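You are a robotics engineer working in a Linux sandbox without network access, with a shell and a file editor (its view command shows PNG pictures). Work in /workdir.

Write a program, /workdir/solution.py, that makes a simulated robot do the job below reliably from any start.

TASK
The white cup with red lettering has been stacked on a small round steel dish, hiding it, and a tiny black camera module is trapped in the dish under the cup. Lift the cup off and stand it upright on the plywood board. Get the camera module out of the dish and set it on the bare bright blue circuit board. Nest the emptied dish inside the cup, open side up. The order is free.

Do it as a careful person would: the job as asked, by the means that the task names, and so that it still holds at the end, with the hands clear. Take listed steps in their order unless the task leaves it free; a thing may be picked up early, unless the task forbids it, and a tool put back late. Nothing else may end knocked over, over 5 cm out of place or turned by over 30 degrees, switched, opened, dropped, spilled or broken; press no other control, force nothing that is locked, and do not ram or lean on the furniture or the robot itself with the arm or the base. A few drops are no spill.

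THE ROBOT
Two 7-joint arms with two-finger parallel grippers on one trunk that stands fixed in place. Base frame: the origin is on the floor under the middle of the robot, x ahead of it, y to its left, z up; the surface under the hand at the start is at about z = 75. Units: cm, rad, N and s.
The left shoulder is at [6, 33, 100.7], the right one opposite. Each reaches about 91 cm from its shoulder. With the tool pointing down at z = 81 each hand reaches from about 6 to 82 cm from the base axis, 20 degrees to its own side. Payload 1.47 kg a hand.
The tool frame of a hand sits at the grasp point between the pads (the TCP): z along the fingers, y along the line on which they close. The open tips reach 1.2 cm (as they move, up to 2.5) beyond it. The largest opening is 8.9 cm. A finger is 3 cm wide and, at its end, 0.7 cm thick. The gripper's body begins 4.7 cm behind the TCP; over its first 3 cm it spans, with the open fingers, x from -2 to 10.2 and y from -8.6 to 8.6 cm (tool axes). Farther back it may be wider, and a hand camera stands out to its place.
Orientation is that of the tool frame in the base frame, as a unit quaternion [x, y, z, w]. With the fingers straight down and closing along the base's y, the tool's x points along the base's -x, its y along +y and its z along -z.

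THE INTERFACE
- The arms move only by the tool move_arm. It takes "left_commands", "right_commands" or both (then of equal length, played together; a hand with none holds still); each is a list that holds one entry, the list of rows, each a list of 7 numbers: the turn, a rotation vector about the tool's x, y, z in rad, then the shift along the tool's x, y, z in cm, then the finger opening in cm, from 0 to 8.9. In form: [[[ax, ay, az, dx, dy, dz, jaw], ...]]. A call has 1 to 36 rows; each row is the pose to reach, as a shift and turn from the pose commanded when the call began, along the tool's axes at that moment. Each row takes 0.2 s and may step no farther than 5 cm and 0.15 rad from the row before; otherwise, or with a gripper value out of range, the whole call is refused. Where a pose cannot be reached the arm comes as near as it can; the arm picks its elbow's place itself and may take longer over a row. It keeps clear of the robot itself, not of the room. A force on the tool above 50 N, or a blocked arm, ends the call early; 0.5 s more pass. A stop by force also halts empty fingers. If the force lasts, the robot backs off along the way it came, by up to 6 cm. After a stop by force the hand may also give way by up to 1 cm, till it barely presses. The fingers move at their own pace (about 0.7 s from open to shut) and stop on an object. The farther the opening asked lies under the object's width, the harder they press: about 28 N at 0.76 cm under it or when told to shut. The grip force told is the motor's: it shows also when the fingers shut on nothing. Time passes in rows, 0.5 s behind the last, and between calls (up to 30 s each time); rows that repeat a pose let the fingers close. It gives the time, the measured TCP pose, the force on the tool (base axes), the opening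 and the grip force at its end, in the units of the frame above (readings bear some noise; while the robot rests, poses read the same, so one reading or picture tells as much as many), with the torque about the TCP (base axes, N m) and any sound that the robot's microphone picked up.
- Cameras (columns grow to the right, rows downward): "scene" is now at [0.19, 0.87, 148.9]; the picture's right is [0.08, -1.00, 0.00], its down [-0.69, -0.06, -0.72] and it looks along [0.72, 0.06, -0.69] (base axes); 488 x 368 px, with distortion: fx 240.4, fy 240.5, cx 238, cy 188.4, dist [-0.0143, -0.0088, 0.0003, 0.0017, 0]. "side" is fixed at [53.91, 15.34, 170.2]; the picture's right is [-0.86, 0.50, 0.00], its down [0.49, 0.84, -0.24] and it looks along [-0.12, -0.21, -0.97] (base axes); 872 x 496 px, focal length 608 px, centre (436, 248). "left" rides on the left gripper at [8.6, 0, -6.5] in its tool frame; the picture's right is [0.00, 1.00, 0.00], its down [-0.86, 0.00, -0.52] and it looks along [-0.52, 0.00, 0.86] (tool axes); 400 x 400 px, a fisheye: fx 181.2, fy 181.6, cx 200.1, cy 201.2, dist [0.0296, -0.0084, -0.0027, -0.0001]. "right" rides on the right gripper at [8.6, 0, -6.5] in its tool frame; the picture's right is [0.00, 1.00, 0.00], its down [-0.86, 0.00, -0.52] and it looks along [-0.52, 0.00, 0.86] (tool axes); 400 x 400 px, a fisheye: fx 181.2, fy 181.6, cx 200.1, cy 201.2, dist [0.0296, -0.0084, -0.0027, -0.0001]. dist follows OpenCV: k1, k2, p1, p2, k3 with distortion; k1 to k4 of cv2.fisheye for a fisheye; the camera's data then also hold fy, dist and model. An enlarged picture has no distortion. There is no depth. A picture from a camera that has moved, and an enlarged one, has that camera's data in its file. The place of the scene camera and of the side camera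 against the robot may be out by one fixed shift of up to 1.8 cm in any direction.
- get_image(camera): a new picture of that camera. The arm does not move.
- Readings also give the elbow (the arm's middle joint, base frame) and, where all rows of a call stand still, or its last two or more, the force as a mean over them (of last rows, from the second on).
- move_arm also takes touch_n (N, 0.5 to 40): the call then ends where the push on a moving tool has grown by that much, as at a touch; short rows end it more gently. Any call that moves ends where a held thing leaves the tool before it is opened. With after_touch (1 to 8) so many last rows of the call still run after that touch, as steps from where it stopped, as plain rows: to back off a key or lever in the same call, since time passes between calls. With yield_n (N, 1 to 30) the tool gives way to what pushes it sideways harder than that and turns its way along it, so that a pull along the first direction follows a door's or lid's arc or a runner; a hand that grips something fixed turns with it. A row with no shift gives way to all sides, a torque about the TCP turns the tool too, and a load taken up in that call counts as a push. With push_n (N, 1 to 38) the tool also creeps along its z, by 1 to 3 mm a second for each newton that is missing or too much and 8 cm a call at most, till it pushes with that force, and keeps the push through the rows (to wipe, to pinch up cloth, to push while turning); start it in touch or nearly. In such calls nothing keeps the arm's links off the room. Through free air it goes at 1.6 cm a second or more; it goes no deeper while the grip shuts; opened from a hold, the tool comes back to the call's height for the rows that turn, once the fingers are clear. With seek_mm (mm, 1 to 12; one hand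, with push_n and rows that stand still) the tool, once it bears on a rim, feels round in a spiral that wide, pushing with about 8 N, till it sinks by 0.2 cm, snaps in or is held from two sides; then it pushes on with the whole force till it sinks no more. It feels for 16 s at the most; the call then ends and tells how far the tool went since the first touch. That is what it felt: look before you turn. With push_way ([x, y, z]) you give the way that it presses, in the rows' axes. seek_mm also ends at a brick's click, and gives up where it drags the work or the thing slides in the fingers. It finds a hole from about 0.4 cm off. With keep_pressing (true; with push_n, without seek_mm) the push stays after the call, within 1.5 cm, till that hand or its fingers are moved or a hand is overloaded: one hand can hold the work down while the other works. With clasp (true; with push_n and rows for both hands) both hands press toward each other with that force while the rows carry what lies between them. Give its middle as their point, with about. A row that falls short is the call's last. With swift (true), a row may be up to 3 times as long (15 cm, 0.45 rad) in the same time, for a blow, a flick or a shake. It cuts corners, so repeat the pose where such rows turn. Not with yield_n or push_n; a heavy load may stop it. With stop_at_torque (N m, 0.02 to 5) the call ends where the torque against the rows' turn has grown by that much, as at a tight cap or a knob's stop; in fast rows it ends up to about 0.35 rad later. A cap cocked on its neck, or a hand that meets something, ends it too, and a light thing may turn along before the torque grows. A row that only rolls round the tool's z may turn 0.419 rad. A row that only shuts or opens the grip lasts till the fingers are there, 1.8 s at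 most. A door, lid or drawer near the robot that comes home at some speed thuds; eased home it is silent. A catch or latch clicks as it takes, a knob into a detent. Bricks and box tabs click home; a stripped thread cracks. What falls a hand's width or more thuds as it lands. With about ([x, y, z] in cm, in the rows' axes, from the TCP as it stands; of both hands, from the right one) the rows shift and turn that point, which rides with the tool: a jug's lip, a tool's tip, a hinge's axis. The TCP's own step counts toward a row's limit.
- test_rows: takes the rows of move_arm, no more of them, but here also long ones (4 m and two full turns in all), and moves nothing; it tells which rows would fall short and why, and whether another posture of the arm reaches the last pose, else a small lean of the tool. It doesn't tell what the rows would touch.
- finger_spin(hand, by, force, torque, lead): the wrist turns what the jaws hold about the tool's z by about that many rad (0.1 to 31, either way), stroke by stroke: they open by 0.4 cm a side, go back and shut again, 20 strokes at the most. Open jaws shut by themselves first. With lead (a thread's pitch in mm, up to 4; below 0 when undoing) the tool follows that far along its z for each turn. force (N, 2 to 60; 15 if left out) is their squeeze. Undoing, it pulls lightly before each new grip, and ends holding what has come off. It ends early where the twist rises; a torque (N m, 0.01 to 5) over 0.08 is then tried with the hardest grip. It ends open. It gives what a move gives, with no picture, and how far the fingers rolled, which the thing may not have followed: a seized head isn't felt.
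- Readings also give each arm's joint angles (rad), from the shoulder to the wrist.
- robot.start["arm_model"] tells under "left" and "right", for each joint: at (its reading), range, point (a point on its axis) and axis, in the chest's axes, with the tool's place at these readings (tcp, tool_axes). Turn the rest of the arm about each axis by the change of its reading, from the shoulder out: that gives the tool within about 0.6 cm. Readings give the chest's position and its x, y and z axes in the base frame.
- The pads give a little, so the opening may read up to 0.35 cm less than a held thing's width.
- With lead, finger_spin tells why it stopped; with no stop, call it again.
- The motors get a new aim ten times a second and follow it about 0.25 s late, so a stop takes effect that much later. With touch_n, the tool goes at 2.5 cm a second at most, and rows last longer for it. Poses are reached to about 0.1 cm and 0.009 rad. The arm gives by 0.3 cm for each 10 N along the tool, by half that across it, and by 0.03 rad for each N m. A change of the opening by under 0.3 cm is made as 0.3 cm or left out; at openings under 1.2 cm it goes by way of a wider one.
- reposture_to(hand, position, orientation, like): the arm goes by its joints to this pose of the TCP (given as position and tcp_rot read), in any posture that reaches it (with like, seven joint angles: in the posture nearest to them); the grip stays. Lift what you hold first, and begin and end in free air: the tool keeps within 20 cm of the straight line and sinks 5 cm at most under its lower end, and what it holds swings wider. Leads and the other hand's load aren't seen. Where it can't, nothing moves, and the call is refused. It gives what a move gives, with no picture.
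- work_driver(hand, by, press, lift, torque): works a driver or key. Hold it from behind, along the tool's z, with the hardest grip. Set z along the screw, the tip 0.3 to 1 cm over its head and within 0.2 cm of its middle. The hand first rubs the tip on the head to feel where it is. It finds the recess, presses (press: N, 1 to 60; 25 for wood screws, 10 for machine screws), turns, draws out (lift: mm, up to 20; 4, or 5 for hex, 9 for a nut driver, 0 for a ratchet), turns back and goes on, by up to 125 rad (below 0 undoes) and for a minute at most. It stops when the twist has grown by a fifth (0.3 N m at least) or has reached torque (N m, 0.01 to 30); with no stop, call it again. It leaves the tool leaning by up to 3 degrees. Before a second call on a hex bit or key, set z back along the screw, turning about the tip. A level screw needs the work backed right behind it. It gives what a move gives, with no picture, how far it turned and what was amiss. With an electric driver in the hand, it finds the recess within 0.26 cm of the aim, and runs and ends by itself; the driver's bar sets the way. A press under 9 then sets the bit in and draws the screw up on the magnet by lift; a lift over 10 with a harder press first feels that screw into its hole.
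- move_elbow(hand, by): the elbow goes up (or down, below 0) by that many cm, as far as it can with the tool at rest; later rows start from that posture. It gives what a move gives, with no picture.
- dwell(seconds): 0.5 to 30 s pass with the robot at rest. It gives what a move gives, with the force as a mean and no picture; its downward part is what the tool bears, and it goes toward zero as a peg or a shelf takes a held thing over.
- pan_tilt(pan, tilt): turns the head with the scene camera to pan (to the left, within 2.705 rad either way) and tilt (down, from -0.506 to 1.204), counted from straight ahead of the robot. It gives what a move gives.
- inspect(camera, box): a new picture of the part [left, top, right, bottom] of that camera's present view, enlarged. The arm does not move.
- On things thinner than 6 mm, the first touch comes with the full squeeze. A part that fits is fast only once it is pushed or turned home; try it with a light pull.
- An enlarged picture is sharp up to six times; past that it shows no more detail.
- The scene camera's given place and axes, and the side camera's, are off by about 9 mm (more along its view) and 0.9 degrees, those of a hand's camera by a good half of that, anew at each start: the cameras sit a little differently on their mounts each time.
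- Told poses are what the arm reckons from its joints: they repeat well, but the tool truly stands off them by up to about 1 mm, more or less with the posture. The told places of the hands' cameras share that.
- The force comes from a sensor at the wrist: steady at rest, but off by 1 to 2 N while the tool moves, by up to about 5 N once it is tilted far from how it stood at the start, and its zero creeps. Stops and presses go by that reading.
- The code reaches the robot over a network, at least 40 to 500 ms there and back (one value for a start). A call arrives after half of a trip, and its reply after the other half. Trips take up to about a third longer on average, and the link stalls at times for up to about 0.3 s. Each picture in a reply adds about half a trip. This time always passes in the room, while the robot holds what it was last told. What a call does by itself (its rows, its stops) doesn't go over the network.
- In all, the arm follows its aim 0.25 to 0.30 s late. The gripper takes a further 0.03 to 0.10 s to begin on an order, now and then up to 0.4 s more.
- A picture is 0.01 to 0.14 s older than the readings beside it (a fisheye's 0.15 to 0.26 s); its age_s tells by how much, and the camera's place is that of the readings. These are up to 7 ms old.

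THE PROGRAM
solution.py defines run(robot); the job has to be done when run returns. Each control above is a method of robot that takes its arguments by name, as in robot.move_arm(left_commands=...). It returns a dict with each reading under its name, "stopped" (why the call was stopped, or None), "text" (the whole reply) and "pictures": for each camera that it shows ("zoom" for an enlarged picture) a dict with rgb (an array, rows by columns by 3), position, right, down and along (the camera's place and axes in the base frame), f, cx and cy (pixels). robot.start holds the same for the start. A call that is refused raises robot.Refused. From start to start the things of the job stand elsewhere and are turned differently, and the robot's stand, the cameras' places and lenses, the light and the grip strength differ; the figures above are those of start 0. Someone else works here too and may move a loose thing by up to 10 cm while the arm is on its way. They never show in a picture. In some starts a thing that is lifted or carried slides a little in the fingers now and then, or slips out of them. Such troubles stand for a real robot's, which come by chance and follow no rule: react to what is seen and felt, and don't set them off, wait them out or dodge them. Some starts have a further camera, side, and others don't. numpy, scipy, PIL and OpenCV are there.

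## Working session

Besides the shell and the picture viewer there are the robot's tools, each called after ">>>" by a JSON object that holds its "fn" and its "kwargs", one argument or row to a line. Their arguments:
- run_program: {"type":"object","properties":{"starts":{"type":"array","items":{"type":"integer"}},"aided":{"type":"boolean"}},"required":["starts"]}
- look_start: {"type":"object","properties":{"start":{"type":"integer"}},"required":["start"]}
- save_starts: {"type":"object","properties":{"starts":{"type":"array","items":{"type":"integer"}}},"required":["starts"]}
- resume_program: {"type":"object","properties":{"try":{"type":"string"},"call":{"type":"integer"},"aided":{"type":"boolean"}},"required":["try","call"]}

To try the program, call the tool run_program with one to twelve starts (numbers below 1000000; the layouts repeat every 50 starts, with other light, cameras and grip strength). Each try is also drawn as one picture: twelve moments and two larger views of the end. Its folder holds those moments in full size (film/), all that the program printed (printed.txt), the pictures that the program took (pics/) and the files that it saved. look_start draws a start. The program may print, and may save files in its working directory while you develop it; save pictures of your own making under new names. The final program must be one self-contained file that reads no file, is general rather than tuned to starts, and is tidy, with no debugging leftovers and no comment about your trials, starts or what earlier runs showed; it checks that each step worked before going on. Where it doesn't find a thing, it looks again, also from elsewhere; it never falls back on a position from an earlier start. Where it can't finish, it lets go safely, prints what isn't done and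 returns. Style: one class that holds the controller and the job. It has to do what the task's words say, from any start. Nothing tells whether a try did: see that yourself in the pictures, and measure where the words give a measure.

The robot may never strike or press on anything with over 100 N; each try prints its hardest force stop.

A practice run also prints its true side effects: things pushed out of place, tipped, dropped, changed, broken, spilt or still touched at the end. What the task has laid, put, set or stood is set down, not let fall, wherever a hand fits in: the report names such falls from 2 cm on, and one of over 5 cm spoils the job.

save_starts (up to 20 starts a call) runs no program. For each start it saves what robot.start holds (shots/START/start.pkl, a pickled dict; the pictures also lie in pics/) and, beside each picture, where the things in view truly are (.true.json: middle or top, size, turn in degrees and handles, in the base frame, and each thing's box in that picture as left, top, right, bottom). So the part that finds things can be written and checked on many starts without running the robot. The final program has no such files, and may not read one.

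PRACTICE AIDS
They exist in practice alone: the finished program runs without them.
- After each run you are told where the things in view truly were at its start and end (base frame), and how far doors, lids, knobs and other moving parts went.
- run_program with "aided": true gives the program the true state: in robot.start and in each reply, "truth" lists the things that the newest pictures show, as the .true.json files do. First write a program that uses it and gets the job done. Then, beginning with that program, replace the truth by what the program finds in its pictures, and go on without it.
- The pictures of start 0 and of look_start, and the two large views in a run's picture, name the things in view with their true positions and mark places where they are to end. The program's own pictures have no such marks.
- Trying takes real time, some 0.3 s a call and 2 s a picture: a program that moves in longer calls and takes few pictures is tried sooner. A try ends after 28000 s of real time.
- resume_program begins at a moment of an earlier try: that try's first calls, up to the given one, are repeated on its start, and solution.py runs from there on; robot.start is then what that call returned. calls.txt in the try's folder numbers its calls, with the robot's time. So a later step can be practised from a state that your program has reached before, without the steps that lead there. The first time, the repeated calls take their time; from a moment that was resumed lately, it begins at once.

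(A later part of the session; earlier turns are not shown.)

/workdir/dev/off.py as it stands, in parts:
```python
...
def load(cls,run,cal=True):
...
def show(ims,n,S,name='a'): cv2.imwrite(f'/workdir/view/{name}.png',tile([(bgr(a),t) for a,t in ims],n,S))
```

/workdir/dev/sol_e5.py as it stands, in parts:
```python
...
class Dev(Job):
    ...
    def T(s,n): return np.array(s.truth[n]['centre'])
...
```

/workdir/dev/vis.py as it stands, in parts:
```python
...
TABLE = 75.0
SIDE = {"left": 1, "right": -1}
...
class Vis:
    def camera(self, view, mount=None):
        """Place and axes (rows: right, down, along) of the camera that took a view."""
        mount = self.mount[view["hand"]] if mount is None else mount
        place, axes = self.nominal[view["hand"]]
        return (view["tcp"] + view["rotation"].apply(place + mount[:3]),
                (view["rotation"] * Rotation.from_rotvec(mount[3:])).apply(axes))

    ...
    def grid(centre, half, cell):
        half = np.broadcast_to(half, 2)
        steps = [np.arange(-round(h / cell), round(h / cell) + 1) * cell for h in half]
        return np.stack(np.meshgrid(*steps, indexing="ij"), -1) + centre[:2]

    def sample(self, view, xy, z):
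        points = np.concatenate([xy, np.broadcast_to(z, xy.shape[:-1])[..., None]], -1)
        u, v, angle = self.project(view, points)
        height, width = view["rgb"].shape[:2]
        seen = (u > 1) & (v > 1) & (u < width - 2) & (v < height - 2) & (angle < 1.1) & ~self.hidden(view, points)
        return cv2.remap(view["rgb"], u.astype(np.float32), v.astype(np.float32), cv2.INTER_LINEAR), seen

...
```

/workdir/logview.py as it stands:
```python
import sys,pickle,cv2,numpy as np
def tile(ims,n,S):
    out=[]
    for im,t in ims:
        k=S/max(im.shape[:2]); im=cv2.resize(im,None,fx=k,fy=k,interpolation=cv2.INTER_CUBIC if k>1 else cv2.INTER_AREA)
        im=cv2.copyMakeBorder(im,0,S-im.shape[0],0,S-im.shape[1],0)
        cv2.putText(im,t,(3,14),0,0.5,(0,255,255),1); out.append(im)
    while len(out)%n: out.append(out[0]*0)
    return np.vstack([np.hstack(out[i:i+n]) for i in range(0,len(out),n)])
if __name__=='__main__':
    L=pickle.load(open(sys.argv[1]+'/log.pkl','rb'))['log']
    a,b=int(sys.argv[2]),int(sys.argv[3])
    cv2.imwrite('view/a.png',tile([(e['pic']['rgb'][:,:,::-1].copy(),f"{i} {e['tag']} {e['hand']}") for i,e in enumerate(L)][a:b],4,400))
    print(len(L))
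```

```bash
cd /workdir && cat > t1.py <<'E'
from dev.off import *
from vis import *
ims=[]
for run in RUNS:
    s,V=load(Vis,run)
    for tag,k,name,z,half in (('cup',0,CUP,86.9,7),('dish',0,DISH,76.3,4.5),('mod_pre',1,DISH,76.3,4.5),('dish_far',0,DISH,76.4,12),('mod_set',0,BLUE,75.3,6)):
        vs=[v for v in V if v['tag']==tag]
        if len(vs)<=k or name not in vs[k]['truth']: break
        v=vs[k]; rgb,seen=s.sample(v,s.grid(T(v,name),half,half/100),z); rgb[~seen]*=0.5
        cv2.drawMarker(rgb,(100,100),(0,255,0),cv2.MARKER_CROSS,10); ims.append((rgb,run[-3:]+tag))
    while len(ims)%5: ims.append((ims[0][0]*0,''))
show(ims,10,200)
E
python t1.py
```

```text
(no output)
```

View /workdir/view/a.png

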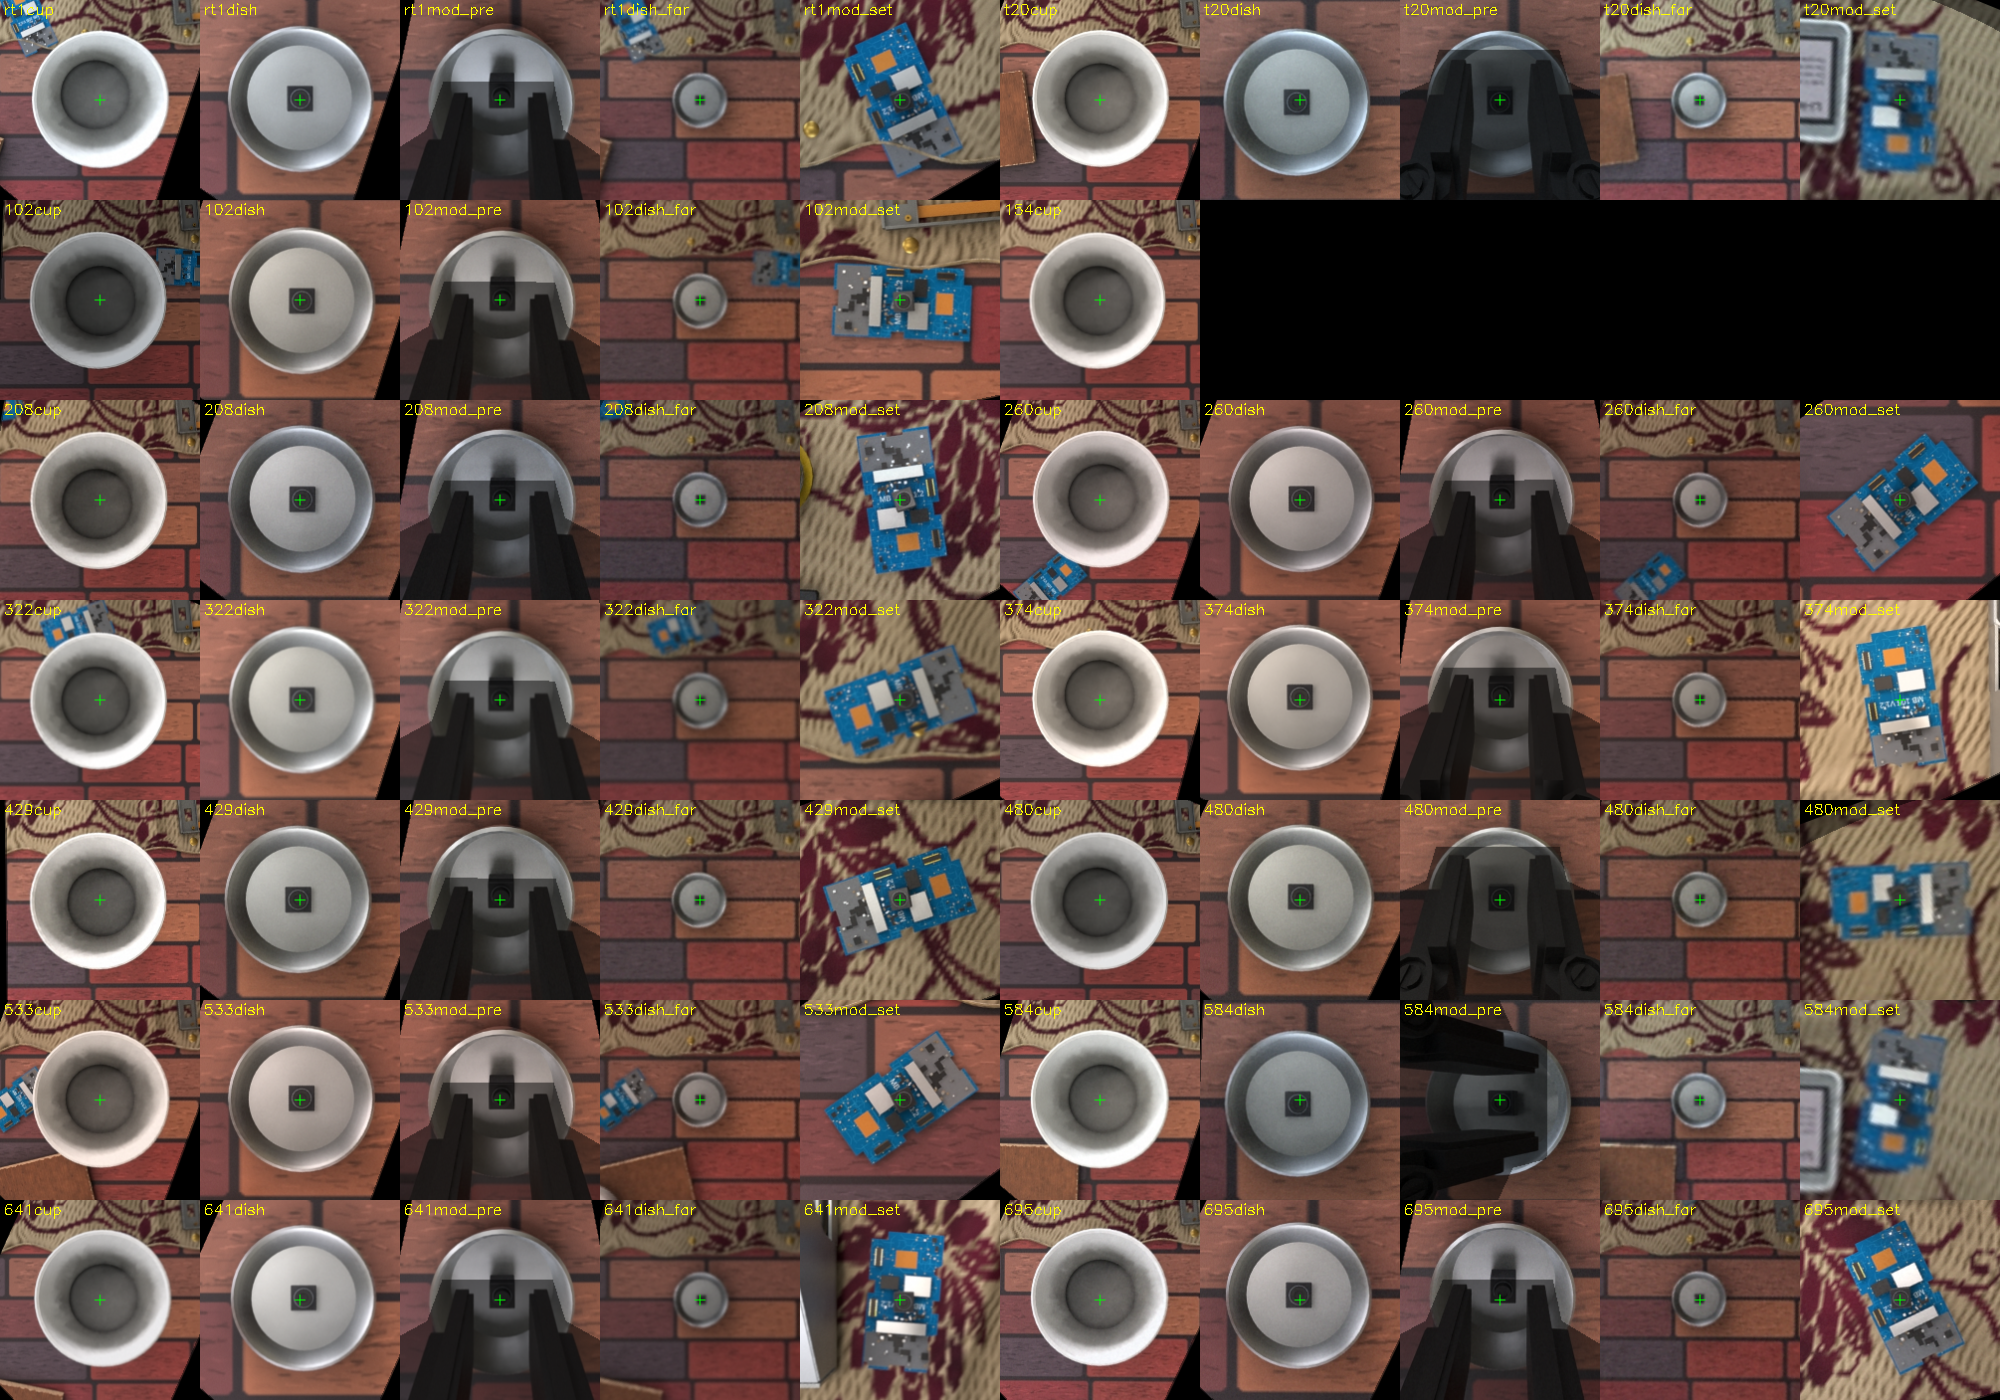

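```bash
cd /workdir && sed -E 's/the force on the tool changed by as much as was asked.*/TOUCH/; s/stopped in row//' runs/012_start374/printed.txt | cut -c1-220 | grep -A22 "^tilt"; python logview.py runs/012_start374 19 27
```

```text
tilt 0.15000000000000002
mod_pre    t=92.4 right [41.9, -12.01, 80.63] j7=0.635 F=[-0.1, 0.0, -0.1] op=2.2 
mod_pre    t=93.7 right [41.97, -12.04, 79.98] j7=0.62 F=[-0.1, 0.1, -0.1] op=2.2 
mod_pre    t=96.1 right [41.96, -11.99, 78.6] j7=0.538 F=[-0.1, 0.0, -0.1] op=2.2 
mod_pre    t=98.2 right [41.96, -11.94, 78.13] j7=0.517 F=[0.1, 0.1, 0.2] op=2.2  7 (right hand): TOUCH
mod_pre    t=99.5 right [41.96, -11.95, 78.23] j7=0.522 F=[-0.1, 0.0, -0.1] op=2.2 
mod_pre    t=100.9 right [41.96, -11.96, 78.23] j7=0.522 F=[0.0, 0.1, -0.1] op=1.22 
      truth camera module [41.8, -12.0, 75.8] -> [41.8, -12.0, 78.7] 1 90.0 t 102.8
mod_lift   t=102.8 right [41.96, -12.01, 81.34] j7=0.653 F=[-0.1, 0.1, -0.2] op=1.22 
{'name': 'camera module', 'centre': [41.8, -12.0, 78.7], 'size': [1.2, 1.2, 0.8], 'yaw': 90.0, 'tilt': 1, 'foot_top_z': [78.3, 79.1]}
      truth camera module [41.8, -12.0, 78.7] -> [47.3, -9.4, 75.4] 6 161.0 t 106.0
mod_carry  t=106.0 right [47.31, -10.05, 81.31] j7=0.337 F=[0.2, 0.3, 0.0] op=0.0  3 (right hand): the held thing left the tool; the commanded pose is now the measured one
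mod_carry  t=108.5 right [71.96, -1.59, 81.28] j7=-0.138 F=[0.2, 0.0, 0.1] op=0.0 
mod_carry  t=111.5 right [71.92, -1.63, 78.75] j7=-0.141 F=[0.0, -0.1, 0.0] op=0.0 
mod_carry  t=114.3 right [71.96, -1.56, 77.91] j7=-0.14 F=[0.1, 0.6, 0.3] op=0.0  10 (right hand): TOUCH
mod_carry  t=115.8 right [71.91, -1.62, 77.94] j7=-0.143 F=[-0.3, 1.1, 0.6] op=2.2 
mod_carry  t=117.9 right [71.92, -1.69, 81.97] j7=-0.136 F=[-0.1, -0.1, 0.1] op=2.2 
mod_set    t=119.8 right [71.94, -1.65, 94.92] j7=-0.086 F=[-0.1, 0.0, -0.1] op=2.2 
mod_set    t=121.6 right [64.01, -5.41, 95.08] j7=-0.11 F=[0.1, -0.1, 0.3] op=2.2 
mod_set    t=123.1 right [64.07, -5.4, 88.58] j7=-0.136 F=[0.1, -0.1, 0.2] op=2.2 
{'name': 'camera module', 'centre': [47.4, -9.3, 75.4], 'size': [1.2, 1.2, 0.8], 'yaw': 162.0, 'tilt': 0, 'foot_top_z': [75.0, 75.7]}
cup2       t=125.0 right [64.03, -5.46, 95.04] j7=-0.117 F=[0.0, -0.2, 0.3] op=2.2 
cup2       t=128.7 right [33.38, 16.42, 96.11] j7=-0.902 F=[0.0, -0.1, 0.2] op=2.2 
33
```

View /workdir/view/a.png

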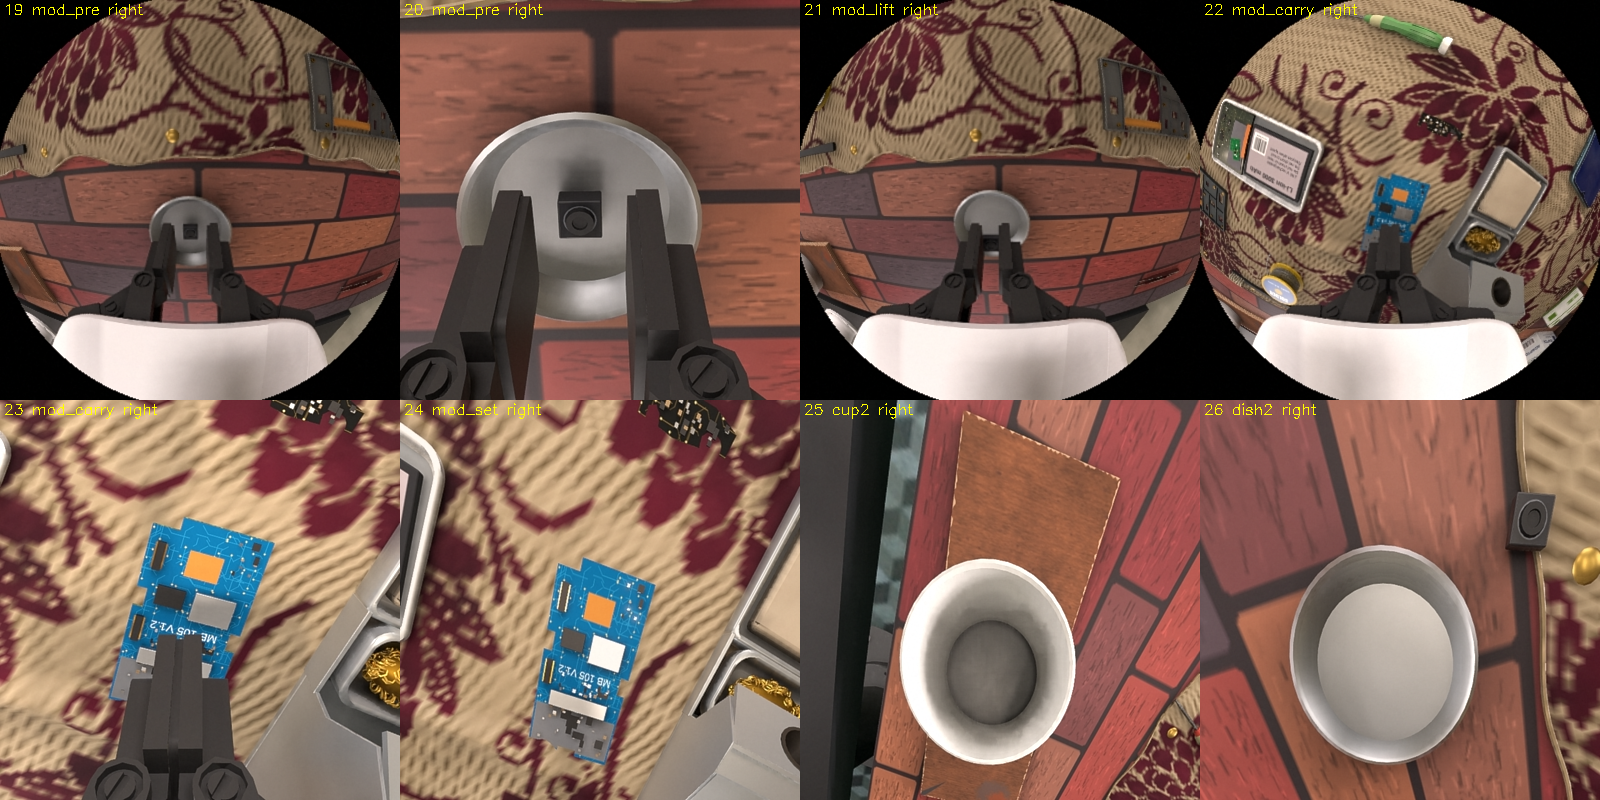

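```bash
cd /workdir && cat > t2.py <<'E'
from dev.off import *
from vis import *
np.set_printoptions(precision=2,suppress=True,linewidth=200)
ims=[]
for run in RUNS:
    s,V=load(Vis,run)
    for h in SIDE:
        S=[v for v in V if v['tag']=='survey' and v['hand']==h]
        px=np.concatenate([v['rgb'][362:385,150:250].reshape(-1,3) for v in S]); px=px[px.max(1)<250]
        w=np.median(px/px.mean(1,keepdims=True),0)
        out=[]
        for v in S:
            c=T(v,PLY); a=np.radians(v['truth'][PLY]['yaw']); g=s.grid(np.zeros(2),(12,4.5),0.3)@np.array([[np.cos(a),np.sin(a)],[-np.sin(a),np.cos(a)]])+c[:2]
            rgb,seen=s.sample(v,g,75.9)
            if seen.mean()>0.7:
                q=np.log(rgb[seen]/w+4); out.append(np.r_[np.median(q[:,0]-q[:,1]),np.median(q[:,1]-q[:,2])])
        print(run[-4:],h,w,np.array(out).tolist().__len__(),np.array(out).ravel())
        if h=='left' and len(ims)<12:
            rgb,seen=s.sample(S[1],s.grid(np.array([50,10]),35,0.2),75.9); q=np.log(cv2.GaussianBlur(rgb/w,(0,0),1).astype(np.float32)+4)
            ims+=[(rgb/w,'rgb'),((q[...,0]-q[...,1])*250,'rg'),((q[...,1]-q[...,2])*300+50,'gb')]
show(ims,6,330)
E
python t2.py
```

```text
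art1 left [1.03 0.99 0.98] 3 [0.39 0.27 0.39 0.27 0.39 0.26]
art1 right [0.99 0.99 1.02] 1 [0.38 0.26]
rt20 left [0.93 1.   1.06] 4 [0.39 0.26 0.38 0.26 0.38 0.26 0.38 0.25]
rt20 right [1.02 0.99 0.98] 2 [0.39 0.27 0.4  0.28]
t102 left [1.   0.99 1.01] 3 [0.39 0.27 0.4  0.28 0.4  0.27]
t102 right [1.04 0.99 0.96] 1 [0.38 0.26]
t154 left [1.04 0.99 0.97] 3 [0.39 0.26 0.39 0.27 0.39 0.27]
t154 right [1.05 0.99 0.96] 1 [0.37 0.25]
t208 left [1.04 0.99 0.97] 3 [0.39 0.27 0.4  0.27 0.4  0.28]
t208 right [0.99 0.99 1.02] 1 [0.39 0.25]
t260 left [1.03 0.99 0.99] 3 [0.38 0.26 0.38 0.26 0.38 0.26]
t260 right [1.05 0.98 0.97] 2 [0.4  0.28 0.4  0.28]
t322 left [1.02 0.99 0.99] 3 [0.4  0.28 0.4  0.28 0.39 0.27]
t322 right [1.02 1.   0.98] 1 [0.39 0.26]
t374 left [1.04 0.98 0.98] 3 [0.39 0.26 0.39 0.27 0.39 0.26]
t374 right [1.06 0.99 0.95] 1 [0.38 0.26]
t429 left [1.04 0.99 0.97] 4 [0.39 0.27 0.39 0.27 0.39 0.26 0.39 0.27]
t429 right [1.03 1.   0.97] 1 [0.39 0.26]
t480 left [1.02 0.99 0.99] 3 [0.39 0.27 0.4  0.28 0.39 0.27]
t480 right [1.03 1.   0.97] 1 [0.38 0.27]
t533 left [1.04 0.98 0.98] 1 [0.38 0.26]
t533 right [1.08 0.98 0.94] 2 [0.38 0.27 0.39 0.28]
t584 left [0.96 1.   1.04] 2 [0.39 0.26 0.39 0.27]
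t584 right [1.01 0.99 0.99] 2 [0.38 0.27 0.38 0.27]
t641 left [1.08 0.98 0.94] 2 [0.39 0.27 0.38 0.27]
t641 right [1.02 0.99 0.99] 1 [0.39 0.27]
t695 left [1.1  0.98 0.93] 2 [0.37 0.26 0.37 0.26]
t695 right [1.02 0.99 0.99] 1 [0.39 0.26]
```

View /workdir/view/a.png

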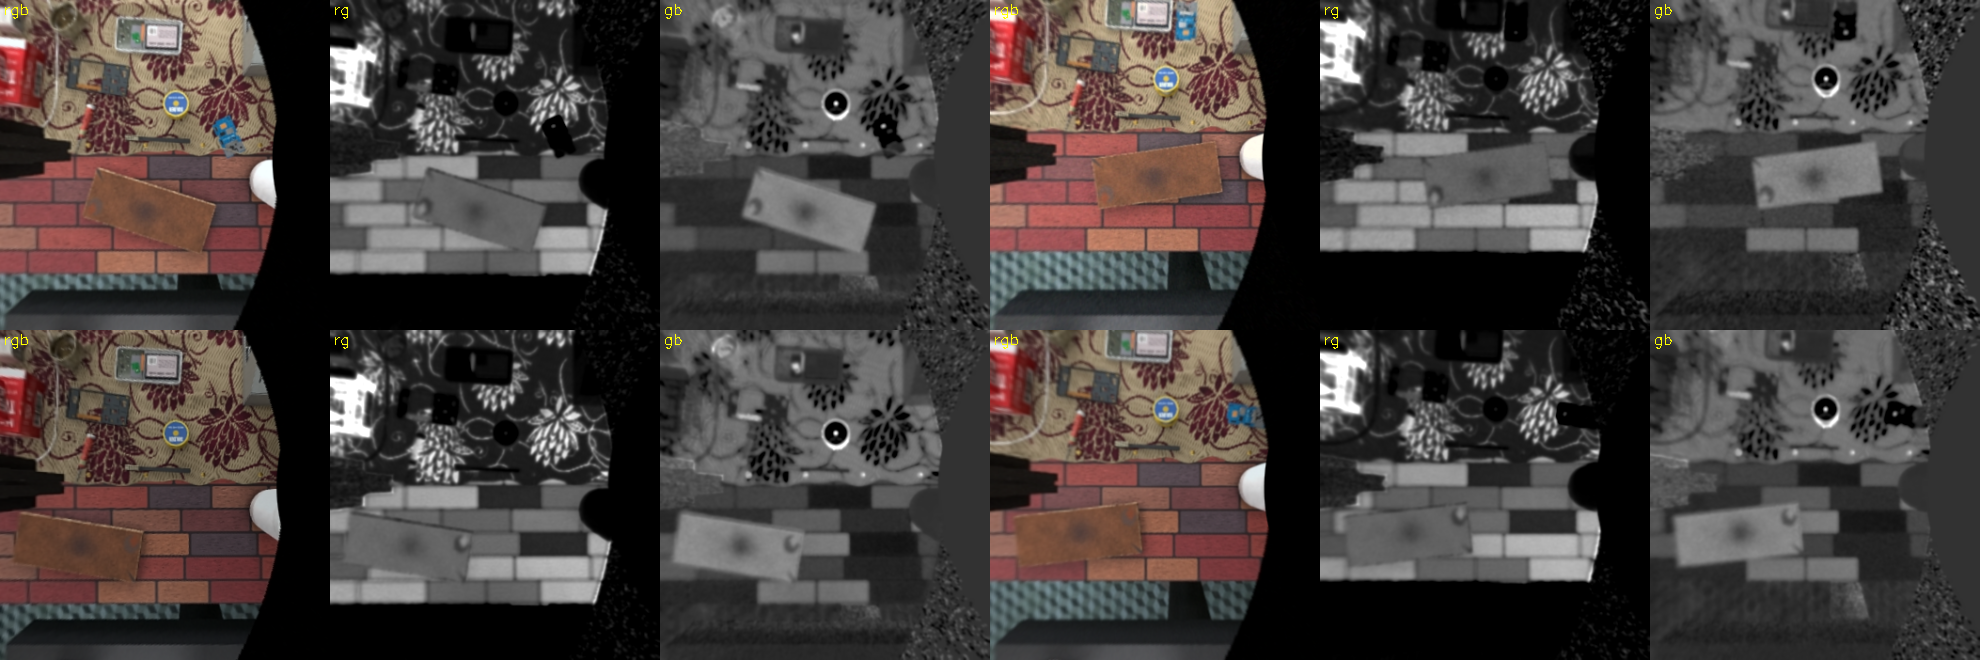

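```bash
cd /workdir && cat > t3.py <<'E'
from dev.off import *
from vis import *
np.set_printoptions(precision=2,suppress=True,linewidth=200)
ims=[]
for run in RUNS[:9]:
    s,V=load(Vis,run)
    v=[v for v in V if v['tag']=='blue'][-1]
    c=T(v,BLUE); a=np.radians(v['truth'][BLUE]['yaw']); R=np.array([[np.cos(a),np.sin(a)],[-np.sin(a),np.cos(a)]]); g=s.grid(np.zeros(2),(5,5),0.025)@R+c[:2]
    rgb,seen=s.sample(v,g,75.3)
    q=np.log(rgb[250:340,150:250].reshape(-1,3)+4); q=q[q[:,2]-q[:,0]>0.7]
    if len(q): print(np.percentile(q[:,1]-q[:,0],[10,50,90]),np.percentile(q[:,2]-q[:,1],[10,50,90]))
    for k in range(0,401,40): rgb[k,::4]=255; rgb[::4,k]=255
    cv2.drawMarker(rgb,(200,200),(0,255,0),cv2.MARKER_CROSS,10); ims.append((rgb,run[-3:]))
    v=[v for v in V if v['tag']=='mod_set']
    if v: print('   ',R@(T(v[0],MOD)-T(v[0],BLUE))[:2],v[0]['truth'][MOD]['tilt'],v[0]['truth'][MOD]['foot_top_z'],v[0]['truth'][BLUE])
show(ims[:4]+ims[4:8],4,400)
E
python t3.py
```

```text
[0.6  1.29 1.79] [0.29 0.39 0.42]
    [0. 0.] 7 [75.1, 76.0] {'name': 'blue main board', 'centre': [56.1, -3.8, 75.1], 'size': [4.4, 8.4, 0.3], 'yaw': 115.0, 'tilt': 0, 'foot_top_z': [75.0, 75.3]}
[0.53 0.82 1.35] [0.27 0.35 0.39]
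    [-0.   0.1] 9 [75.3, 76.2] {'name': 'blue main board', 'centre': [81.3, 3.2, 75.3], 'size': [4.4, 8.4, 0.3], 'yaw': -92.0, 'tilt': 2, 'foot_top_z': [75.0, 75.6]}
[0.72 1.49 1.89] [0.28 0.35 0.37]
    [ 0.1 -0.1] 8 [75.1, 76.1] {'name': 'blue main board', 'centre': [50.8, -22.9, 75.1], 'size': [4.4, 8.4, 0.3], 'yaw': -2.0, 'tilt': 0, 'foot_top_z': [75.0, 75.3]}
[0.6  1.23 1.66] [0.24 0.33 0.37]
[0.6  1.29 1.78] [0.3  0.39 0.42]
    [ 0.1  -0.01] 7 [75.1, 76.0] {'name': 'blue main board', 'centre': [56.1, -5.5, 75.1], 'size': [4.4, 8.4, 0.3], 'yaw': -82.0, 'tilt': 0, 'foot_top_z': [75.0, 75.3]}
[0.69 1.43 1.85] [0.29 0.37 0.4 ]
    [0. 0.] 8 [75.1, 76.0] {'name': 'blue main board', 'centre': [41.2, -5.5, 75.1], 'size': [4.4, 8.4, 0.3], 'yaw': 40.0, 'tilt': 0, 'foot_top_z': [75.0, 75.3]}
[0.58 1.1  1.65] [0.26 0.34 0.37]
    [-0.12  0.26] 0 [75.1, 75.9] {'name': 'blue main board', 'centre': [55.9, -9.8, 75.1], 'size': [4.4, 8.4, 0.3], 'yaw': -160.0, 'tilt': 0, 'foot_top_z': [75.0, 75.3]}
[0.67 1.25 1.61] [0.23 0.31 0.35]
    [-3.84 25.01] 0 [75.0, 75.7] {'name': 'blue main board', 'centre': [71.5, -1.6, 75.1], 'size': [4.4, 8.4, 0.3], 'yaw': 99.0, 'tilt': 0, 'foot_top_z': [75.0, 75.3]}
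[0.69 1.24 1.63] [0.25 0.34 0.37]
    [0. 0.] 7 [75.1, 76.0] {'name': 'blue main board', 'centre': [67.9, -9.2, 75.1], 'size': [4.4, 8.4, 0.3], 'yaw': 18.0, 'tilt': 0, 'foot_top_z': [75.0, 75.3]}
```

View /workdir/view/a.png

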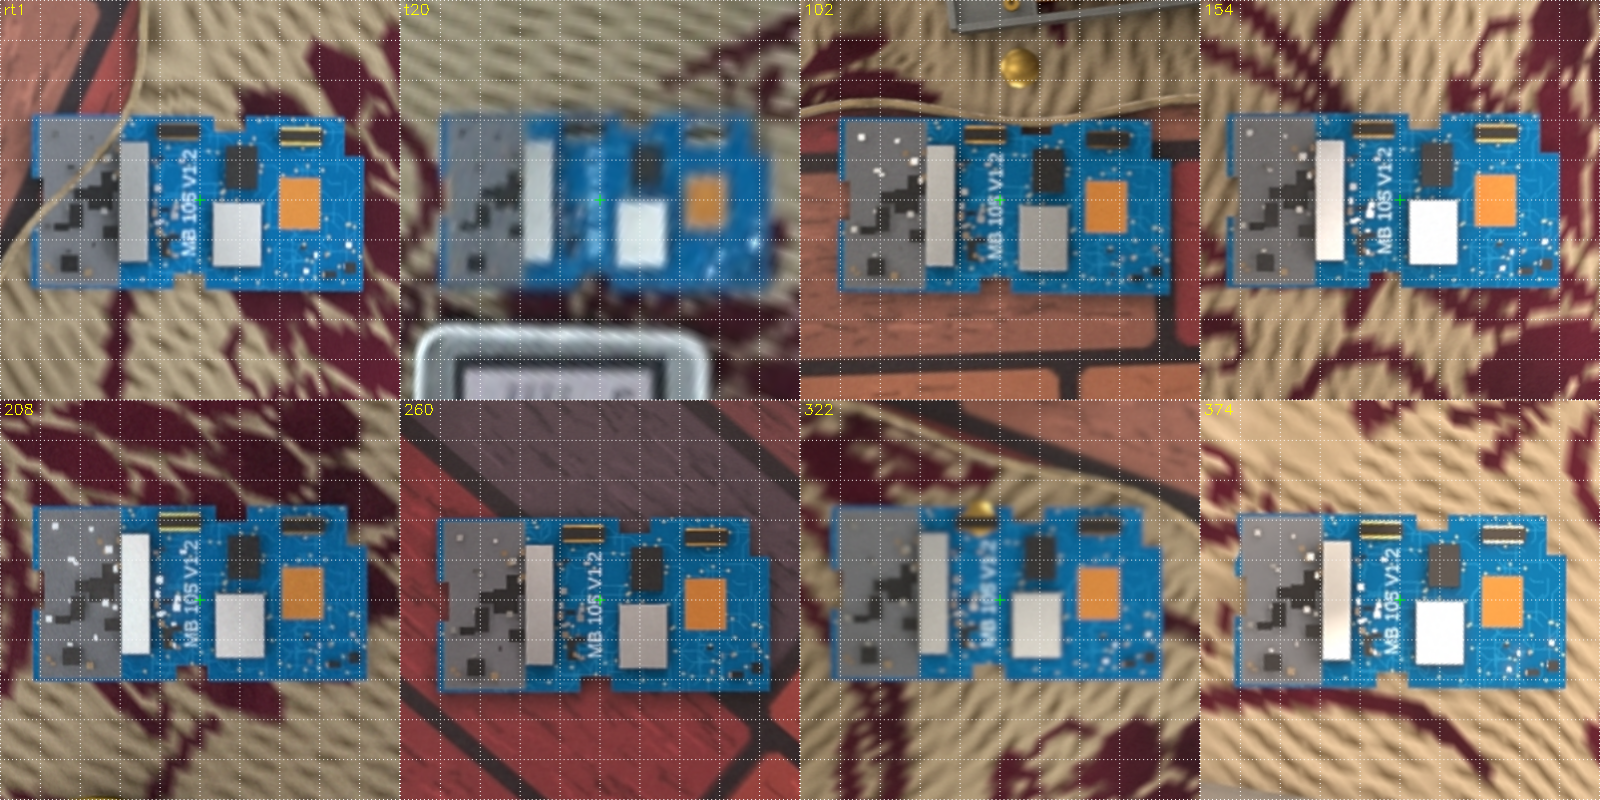

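```bash
cd /workdir && cat >> dev/vis.py <<'E'

    def balance(self, hand, views):
        body = np.concatenate([view["rgb"][362:385, 150:250].reshape(-1, 3) for view in views])
        body = body[body.max(1) <= max(250, np.percentile(body.max(1), 10))]
        self.white[hand] = np.median(body / body.mean(1, keepdims=True), 0)

    def colours(self, view, xy, z, blur=0.7):
        """Logarithmic, white-balanced colours of a level plane, and where it is in sight."""
        rgb, seen = self.sample(view, xy, z)
        return np.log(cv2.GaussianBlur(rgb, (0, 0), blur) / self.white[view["hand"]] + 4).astype(np.float32), seen

    @staticmethod
    def ramp(value, low, high):
        return np.clip((value - low) / (high - low), 0, 1)

    def greyness(self, colours):
        return self.ramp(np.ptp(colours, axis=-1), 0.26, 0.12)

    @staticmethod
    def paleness(colours):
        return colours.min(-1) - 1.5 * np.ptp(colours, axis=-1)

    def wood(self, colours):
        red, green, blue = np.moveaxis(colours, -1, 0)
        match = np.exp(-((red - green - 0.41) / 0.13) ** 2 - ((green - blue - 0.31) / 0.11) ** 2)
        return (2 * match - 1) * (1 - self.greyness(colours))

    def blue(self, colours):
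        red, green, blue = np.moveaxis(colours, -1, 0)
        return self.ramp(green - red, 0.3, 0.6) * self.ramp(np.abs(blue - green - 0.33), 0.3, 0.15)

    def circuit(self, colours):
        red, _, blue = np.moveaxis(colours, -1, 0)
        return 0.7 * self.blue(colours) + 0.3 - self.ramp(red - blue, 0.08, 0.25)

    def evidence(self, views, xy, z, measure):
        total, count = 0, 0
        for view in views:
            colours, seen = self.colours(view, xy, z)
            place = self.camera(view)[0]
            weight = seen * ((place[2] - z) ** 2 / (np.sum((xy - place[:2]) ** 2, -1) + (place[2] - z) ** 2)) ** 3
            total, count = total + weight * measure(colours), count + weight
        return (total / (count + 0.01)).astype(np.float32)

    def fit_rectangle(self, evidence, xy, size, border):
        """Best match of a rectangle with evidence inside and none around it: score, middle, direction."""
        cell = xy[1, 0, 0] - xy[0, 0, 0]
        offsets = self.grid(np.zeros(2), np.hypot(*size) / 2 + 1.5 * border, cell)
        best = (-np.inf, None, None)
        for angle in np.radians(np.arange(0, 90 if size[0] == size[1] else 180, 3)):
            outside = np.maximum(np.abs(offsets @ self.heading(angle)) - size[0] / 2,
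                                 np.abs(offsets @ self.heading(angle + np.pi / 2)) - size[1] / 2)
            inner, outer = self.ramp(outside, cell / 2, -cell / 2), self.ramp(outside - border, cell / 2, -cell / 2)
            kernel = (inner / inner.sum() - (outer - inner) / (outer - inner).sum()).astype(np.float32)
            score = cv2.filter2D(evidence, -1, kernel, borderType=cv2.BORDER_CONSTANT)
            index = np.unravel_index(score.argmax(), score.shape)
            if score[index] > best[0]:
                best = (score[index], xy[index], angle)
        return best

    @staticmethod
    def heading(angle):
        return np.stack([np.cos(angle), np.sin(angle)], -1)

    def ring_votes(self, view, xy, z, radius, gap):
        """For each middle, the share of a circle that is grey inside and less pale outside."""
        cell = xy[1, 0, 0] - xy[0, 0, 0]
        colours, seen = self.colours(view, xy, z)
        pale, grey = self.paleness(colours), self.greyness(colours)
        votes, count = 0, 0
        for way in self.heading(np.arange(36) * np.pi / 18):
            def shifted(plan, distance):
                shift = np.float32(np.c_[np.eye(2), way[::-1] * distance / cell])
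                return cv2.warpAffine(np.float32(plan), shift, plan.shape[::-1], flags=cv2.INTER_LINEAR | cv2.WARP_INVERSE_MAP)
            visible = shifted(seen, radius - gap) * shifted(seen, radius + gap)
            edge = self.ramp(shifted(pale, radius - gap) - shifted(pale, radius + gap), 0.1, 0.5)
            votes, count = votes + visible * edge * shifted(grey, radius - gap), count + visible
        return votes / np.maximum(count, 24)

    def fit_circle(self, view, middle, z, radius):
        """Refine a pale circle seen from above: share of its edge found, and its middle with the height its size implies."""
        ways = self.heading(np.arange(90) * np.pi / 45)
        size = radius
        for spread in (0.7, 0.25):
            radii = size + np.linspace(-spread, spread, 41)
            colours, seen = self.colours(view, middle + ways[:, None] * radii[:, None], z, 0.8)
            fall = -np.gradient(self.paleness(colours), axis=1) * self.greyness(np.roll(colours, round(3 / spread), 1)) * seen
            points = middle + ways * radii[fall[:, 2:-2].argmax(1) + 2, None]
            fit = least_squares(lambda c: np.linalg.norm(points - c[:2], axis=1) - c[2], [*middle, size], loss="cauchy", f_scale=0.05)
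            middle, size = fit.x[:2], fit.x[2]
        place = self.camera(view)[0]
        return np.mean(np.abs(fit.fun) < 0.08), place + (np.r_[middle, z] - place) * radius / size
E
cat > t4.py <<'E'
from dev.off import *
from vis import *
import time
np.set_printoptions(precision=2,suppress=True,linewidth=200)
def prep(run):
    s,V=load(Vis,run); s.white={}
    for h in SIDE: s.balance(h,[v for v in V if v['tag']=='survey' and v['hand']==h])
    return s,V
def ang(a,t,m=180): return round((np.degrees(a)-t+m/2)%m-m/2)
def peak(sc,xy,k=2):
    out=[]; sc=sc.copy()
    for i in range(k):
        j=np.unravel_index(sc.argmax(),sc.shape); out.append((round(float(sc[j]),2),xy[j])); sc[np.linalg.norm(xy-xy[j],axis=-1)<4]=0
    return out
if __name__=='__main__':
  for run in RUNS:
    s,V=prep(run); S=[v for v in V if v['tag']=='survey']; t=time.time()
    xy=s.grid(np.array([55.,5]),(40,50),0.3); v=S[-1]
    a=s.fit_rectangle(s.evidence(S,xy,75.9,s.wood),xy,(26.6,10.8),1.5)
    e=s.evidence(S,xy,75.3,s.circuit); b=s.fit_rectangle(e,xy,(8.4,4.4),0.8)
    e[np.linalg.norm(xy-b[1],axis=-1)<5]=-0.7; b2=s.fit_rectangle(e,xy,(8.4,4.4),0.8)
    votes=np.sort([s.ring_votes(u,xy,86.9,4.75,0.3) for u in S],0)[-3:].mean(0); c=peak(votes,xy)
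    print(run[-4:],'ply %.2f'%a[0],a[1]-T(v,PLY)[:2],ang(a[2],v['truth'][PLY]['yaw']),'blue %.2f'%b[0],b[1]-T(v,BLUE)[:2],ang(b[2],v['truth'][BLUE]['yaw']+90),'next %.2f'%b2[0],b2[1],'cup',c[0][0],c[0][1]-T(v,CUP)[:2],c[1],round(time.time()-t,1))
E
python t4.py
```

```text
art1 ply 1.24 [0.1 0.3] -1 blue 0.88 [0.1 0.1] -1 next 0.60 [77.5  8.3] cup 0.7 [0.1 0.2] (0.26, array([15.4, 28.7])) 1.4
rt20 ply 1.09 [-0.1  0. ] 1 blue 0.93 [-0.2  0. ] -1 next 0.57 [83.2 18.5] cup 0.73 [0.2 0.2] (0.27, array([ 15.7, -28.6])) 1.3
t102 ply 1.25 [ 0.  -0.3] 0 blue 0.96 [-0.3  0. ] -1 next 0.59 [49.6  9.5] cup 0.72 [0.1 0.2] (0.27, array([ 16. , -28.3])) 1.3
t154 ply 1.17 [ 0.  -0.1] 0 blue 0.88 [-0.1  0.1] 0 next 0.60 [54.4  9.5] cup 0.77 [-0.1 -0.1] (0.26, array([ 15.7, -28.3])) 1.3
t208 ply 1.38 [ 0.  -0.2] 0 blue 0.94 [-0.2  0. ] -2 next 0.61 [44.5  4.4] cup 0.81 [0.  0.1] (0.25, array([ 15.7, -28.3])) 1.3
t260 ply 0.83 [0.4 0.1] 3 blue 0.75 [0. 0.] -1 next 0.59 [82.6  8.6] cup 0.8 [-0.1  0.2] (0.25, array([15.4, 28.4])) 1.4
t322 ply 1.19 [0.1 0. ] -1 blue 0.82 [0.  0.1] -2 next 0.62 [39.1  0.2] cup 0.71 [0.1 0.2] (0.28, array([ 16. , -28.6])) 1.4
t374 ply 1.08 [-0.1  0.1] 2 blue 0.93 [0.  0.1] 0 next 0.61 [44.5  9.5] cup 0.73 [ 0.  -0.1] (0.28, array([ 16. , -28.3])) 1.4
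t429 ply 1.29 [-0.1 -0.1] 1 blue 0.94 [0.  0.1] 0 next 0.60 [54.4  9.5] cup 0.78 [-0.1  0.2] (0.25, array([ 15.7, -28.6])) 1.4
t480 ply 1.36 [0.  0.1] 1 blue 0.88 [-0.1  0.1] -3 next 0.61 [54.4  4.4] cup 0.74 [-0.1  0.1] (0.25, array([ 16. , -28.3])) 1.4
t533 ply 0.97 [ 0.  -0.2] -2 blue 0.80 [-0.1  0.2] 1 next 0.62 [44.5  4.4] cup 0.78 [0.  0.1] (0.26, array([15.4, 28.4])) 1.4
t584 ply 1.06 [0.1 0. ] -1 blue 0.92 [-0.2 -0.1] 0 next 0.59 [49.3  9.5] cup 0.71 [0.1 0.2] (0.27, array([15.4, 28.7])) 1.4
t641 ply 0.85 [-0.3  0. ] -1 blue 0.69 [ 0.  -0.3] -2 next 0.61 [39.4 -4.6] cup 0.79 [0.1 0.1] (0.26, array([ 16.3, -28.6])) 1.4
t695 ply 1.14 [0.2 0.3] -1 blue 0.93 [0.1 0.1] 1 next 0.59 [54.4  4.4] cup 0.7 [0.2 0.1] (0.25, array([ 16., -28.])) 1.4
```

```bash
cd /workdir && cat >> dev/vis.py <<'E'

    def height_map(self, views, xy):
        """An upper bound on how high things stand: space is free along every sight line to a matched patch of a low surface."""
        blur = lambda plan: cv2.GaussianBlur(plan, (0, 0), 2.2)
        bare = [np.zeros(xy.shape[:2], bool) for _ in views]
        for z in TABLE + np.array([0, 0.4, 0.8, 1.3]):
            plans = []
            for view in views:
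                colours, seen = self.colours(view, xy, z, 1.0)
                detail = colours - blur(colours)
                plans.append((detail, blur((detail ** 2).sum(-1)), seen, self.camera(view)[0]))
            for i, (a, power_a, seen_a, place_a) in enumerate(plans):
                for j, (b, power_b, seen_b, place_b) in enumerate(plans[:i]):
                    if np.linalg.norm(place_a[:2] - place_b[:2]) > 10:
                        likeness = 2 * blur((a * b).sum(-1)) / (power_a + power_b + 3e-4)
                        alike = ndimage.binary_opening(seen_a & seen_b & (likeness > 0.8), iterations=2)
                        bare[i] |= alike
                        bare[j] |= alike
        cell = xy[1, 0, 0] - xy[0, 0, 0]
        top = np.full(xy.shape[:2], TABLE + 14)
        for z in TABLE + np.arange(13, 0, -1):
            for view, free in zip(views, bare):
                place = self.camera(view)[0]
                behind = (place[:2] + (xy - place[:2]) * (place[2] - TABLE - 0.5) / (place[2] - z) - xy[0, 0]) / cell
                top[ndimage.map_coordinates(free, np.moveaxis(behind, -1, 0), order=0)] = z
        return top
E
cat > t5.py <<'E'
from t4 import *
ims=[]
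for run in RUNS[:12:2]:
    s,V=prep(run); S=[v for v in V if v['tag']=='survey']; t=time.time()
    xy=s.grid(np.array([58.,2]),(38,42),0.3)
    h=s.height_map(S,xy); print(time.time()-t)
    ims+=[(np.dstack([s.evidence(S,xy,75.2,lambda c:np.exp(c[...,k])) for k in range(3)]),run[-3:]),(cv2.applyColorMap(u8((h-75)*18),cv2.COLORMAP_JET)[:,:,::-1],'h')]
show(ims,4,480)
E
python t5.py
```

```text
0.5591833591461182
0.5510711669921875
0.541619062423706
0.531714916229248
0.5346994400024414
0.5194277763366699
```

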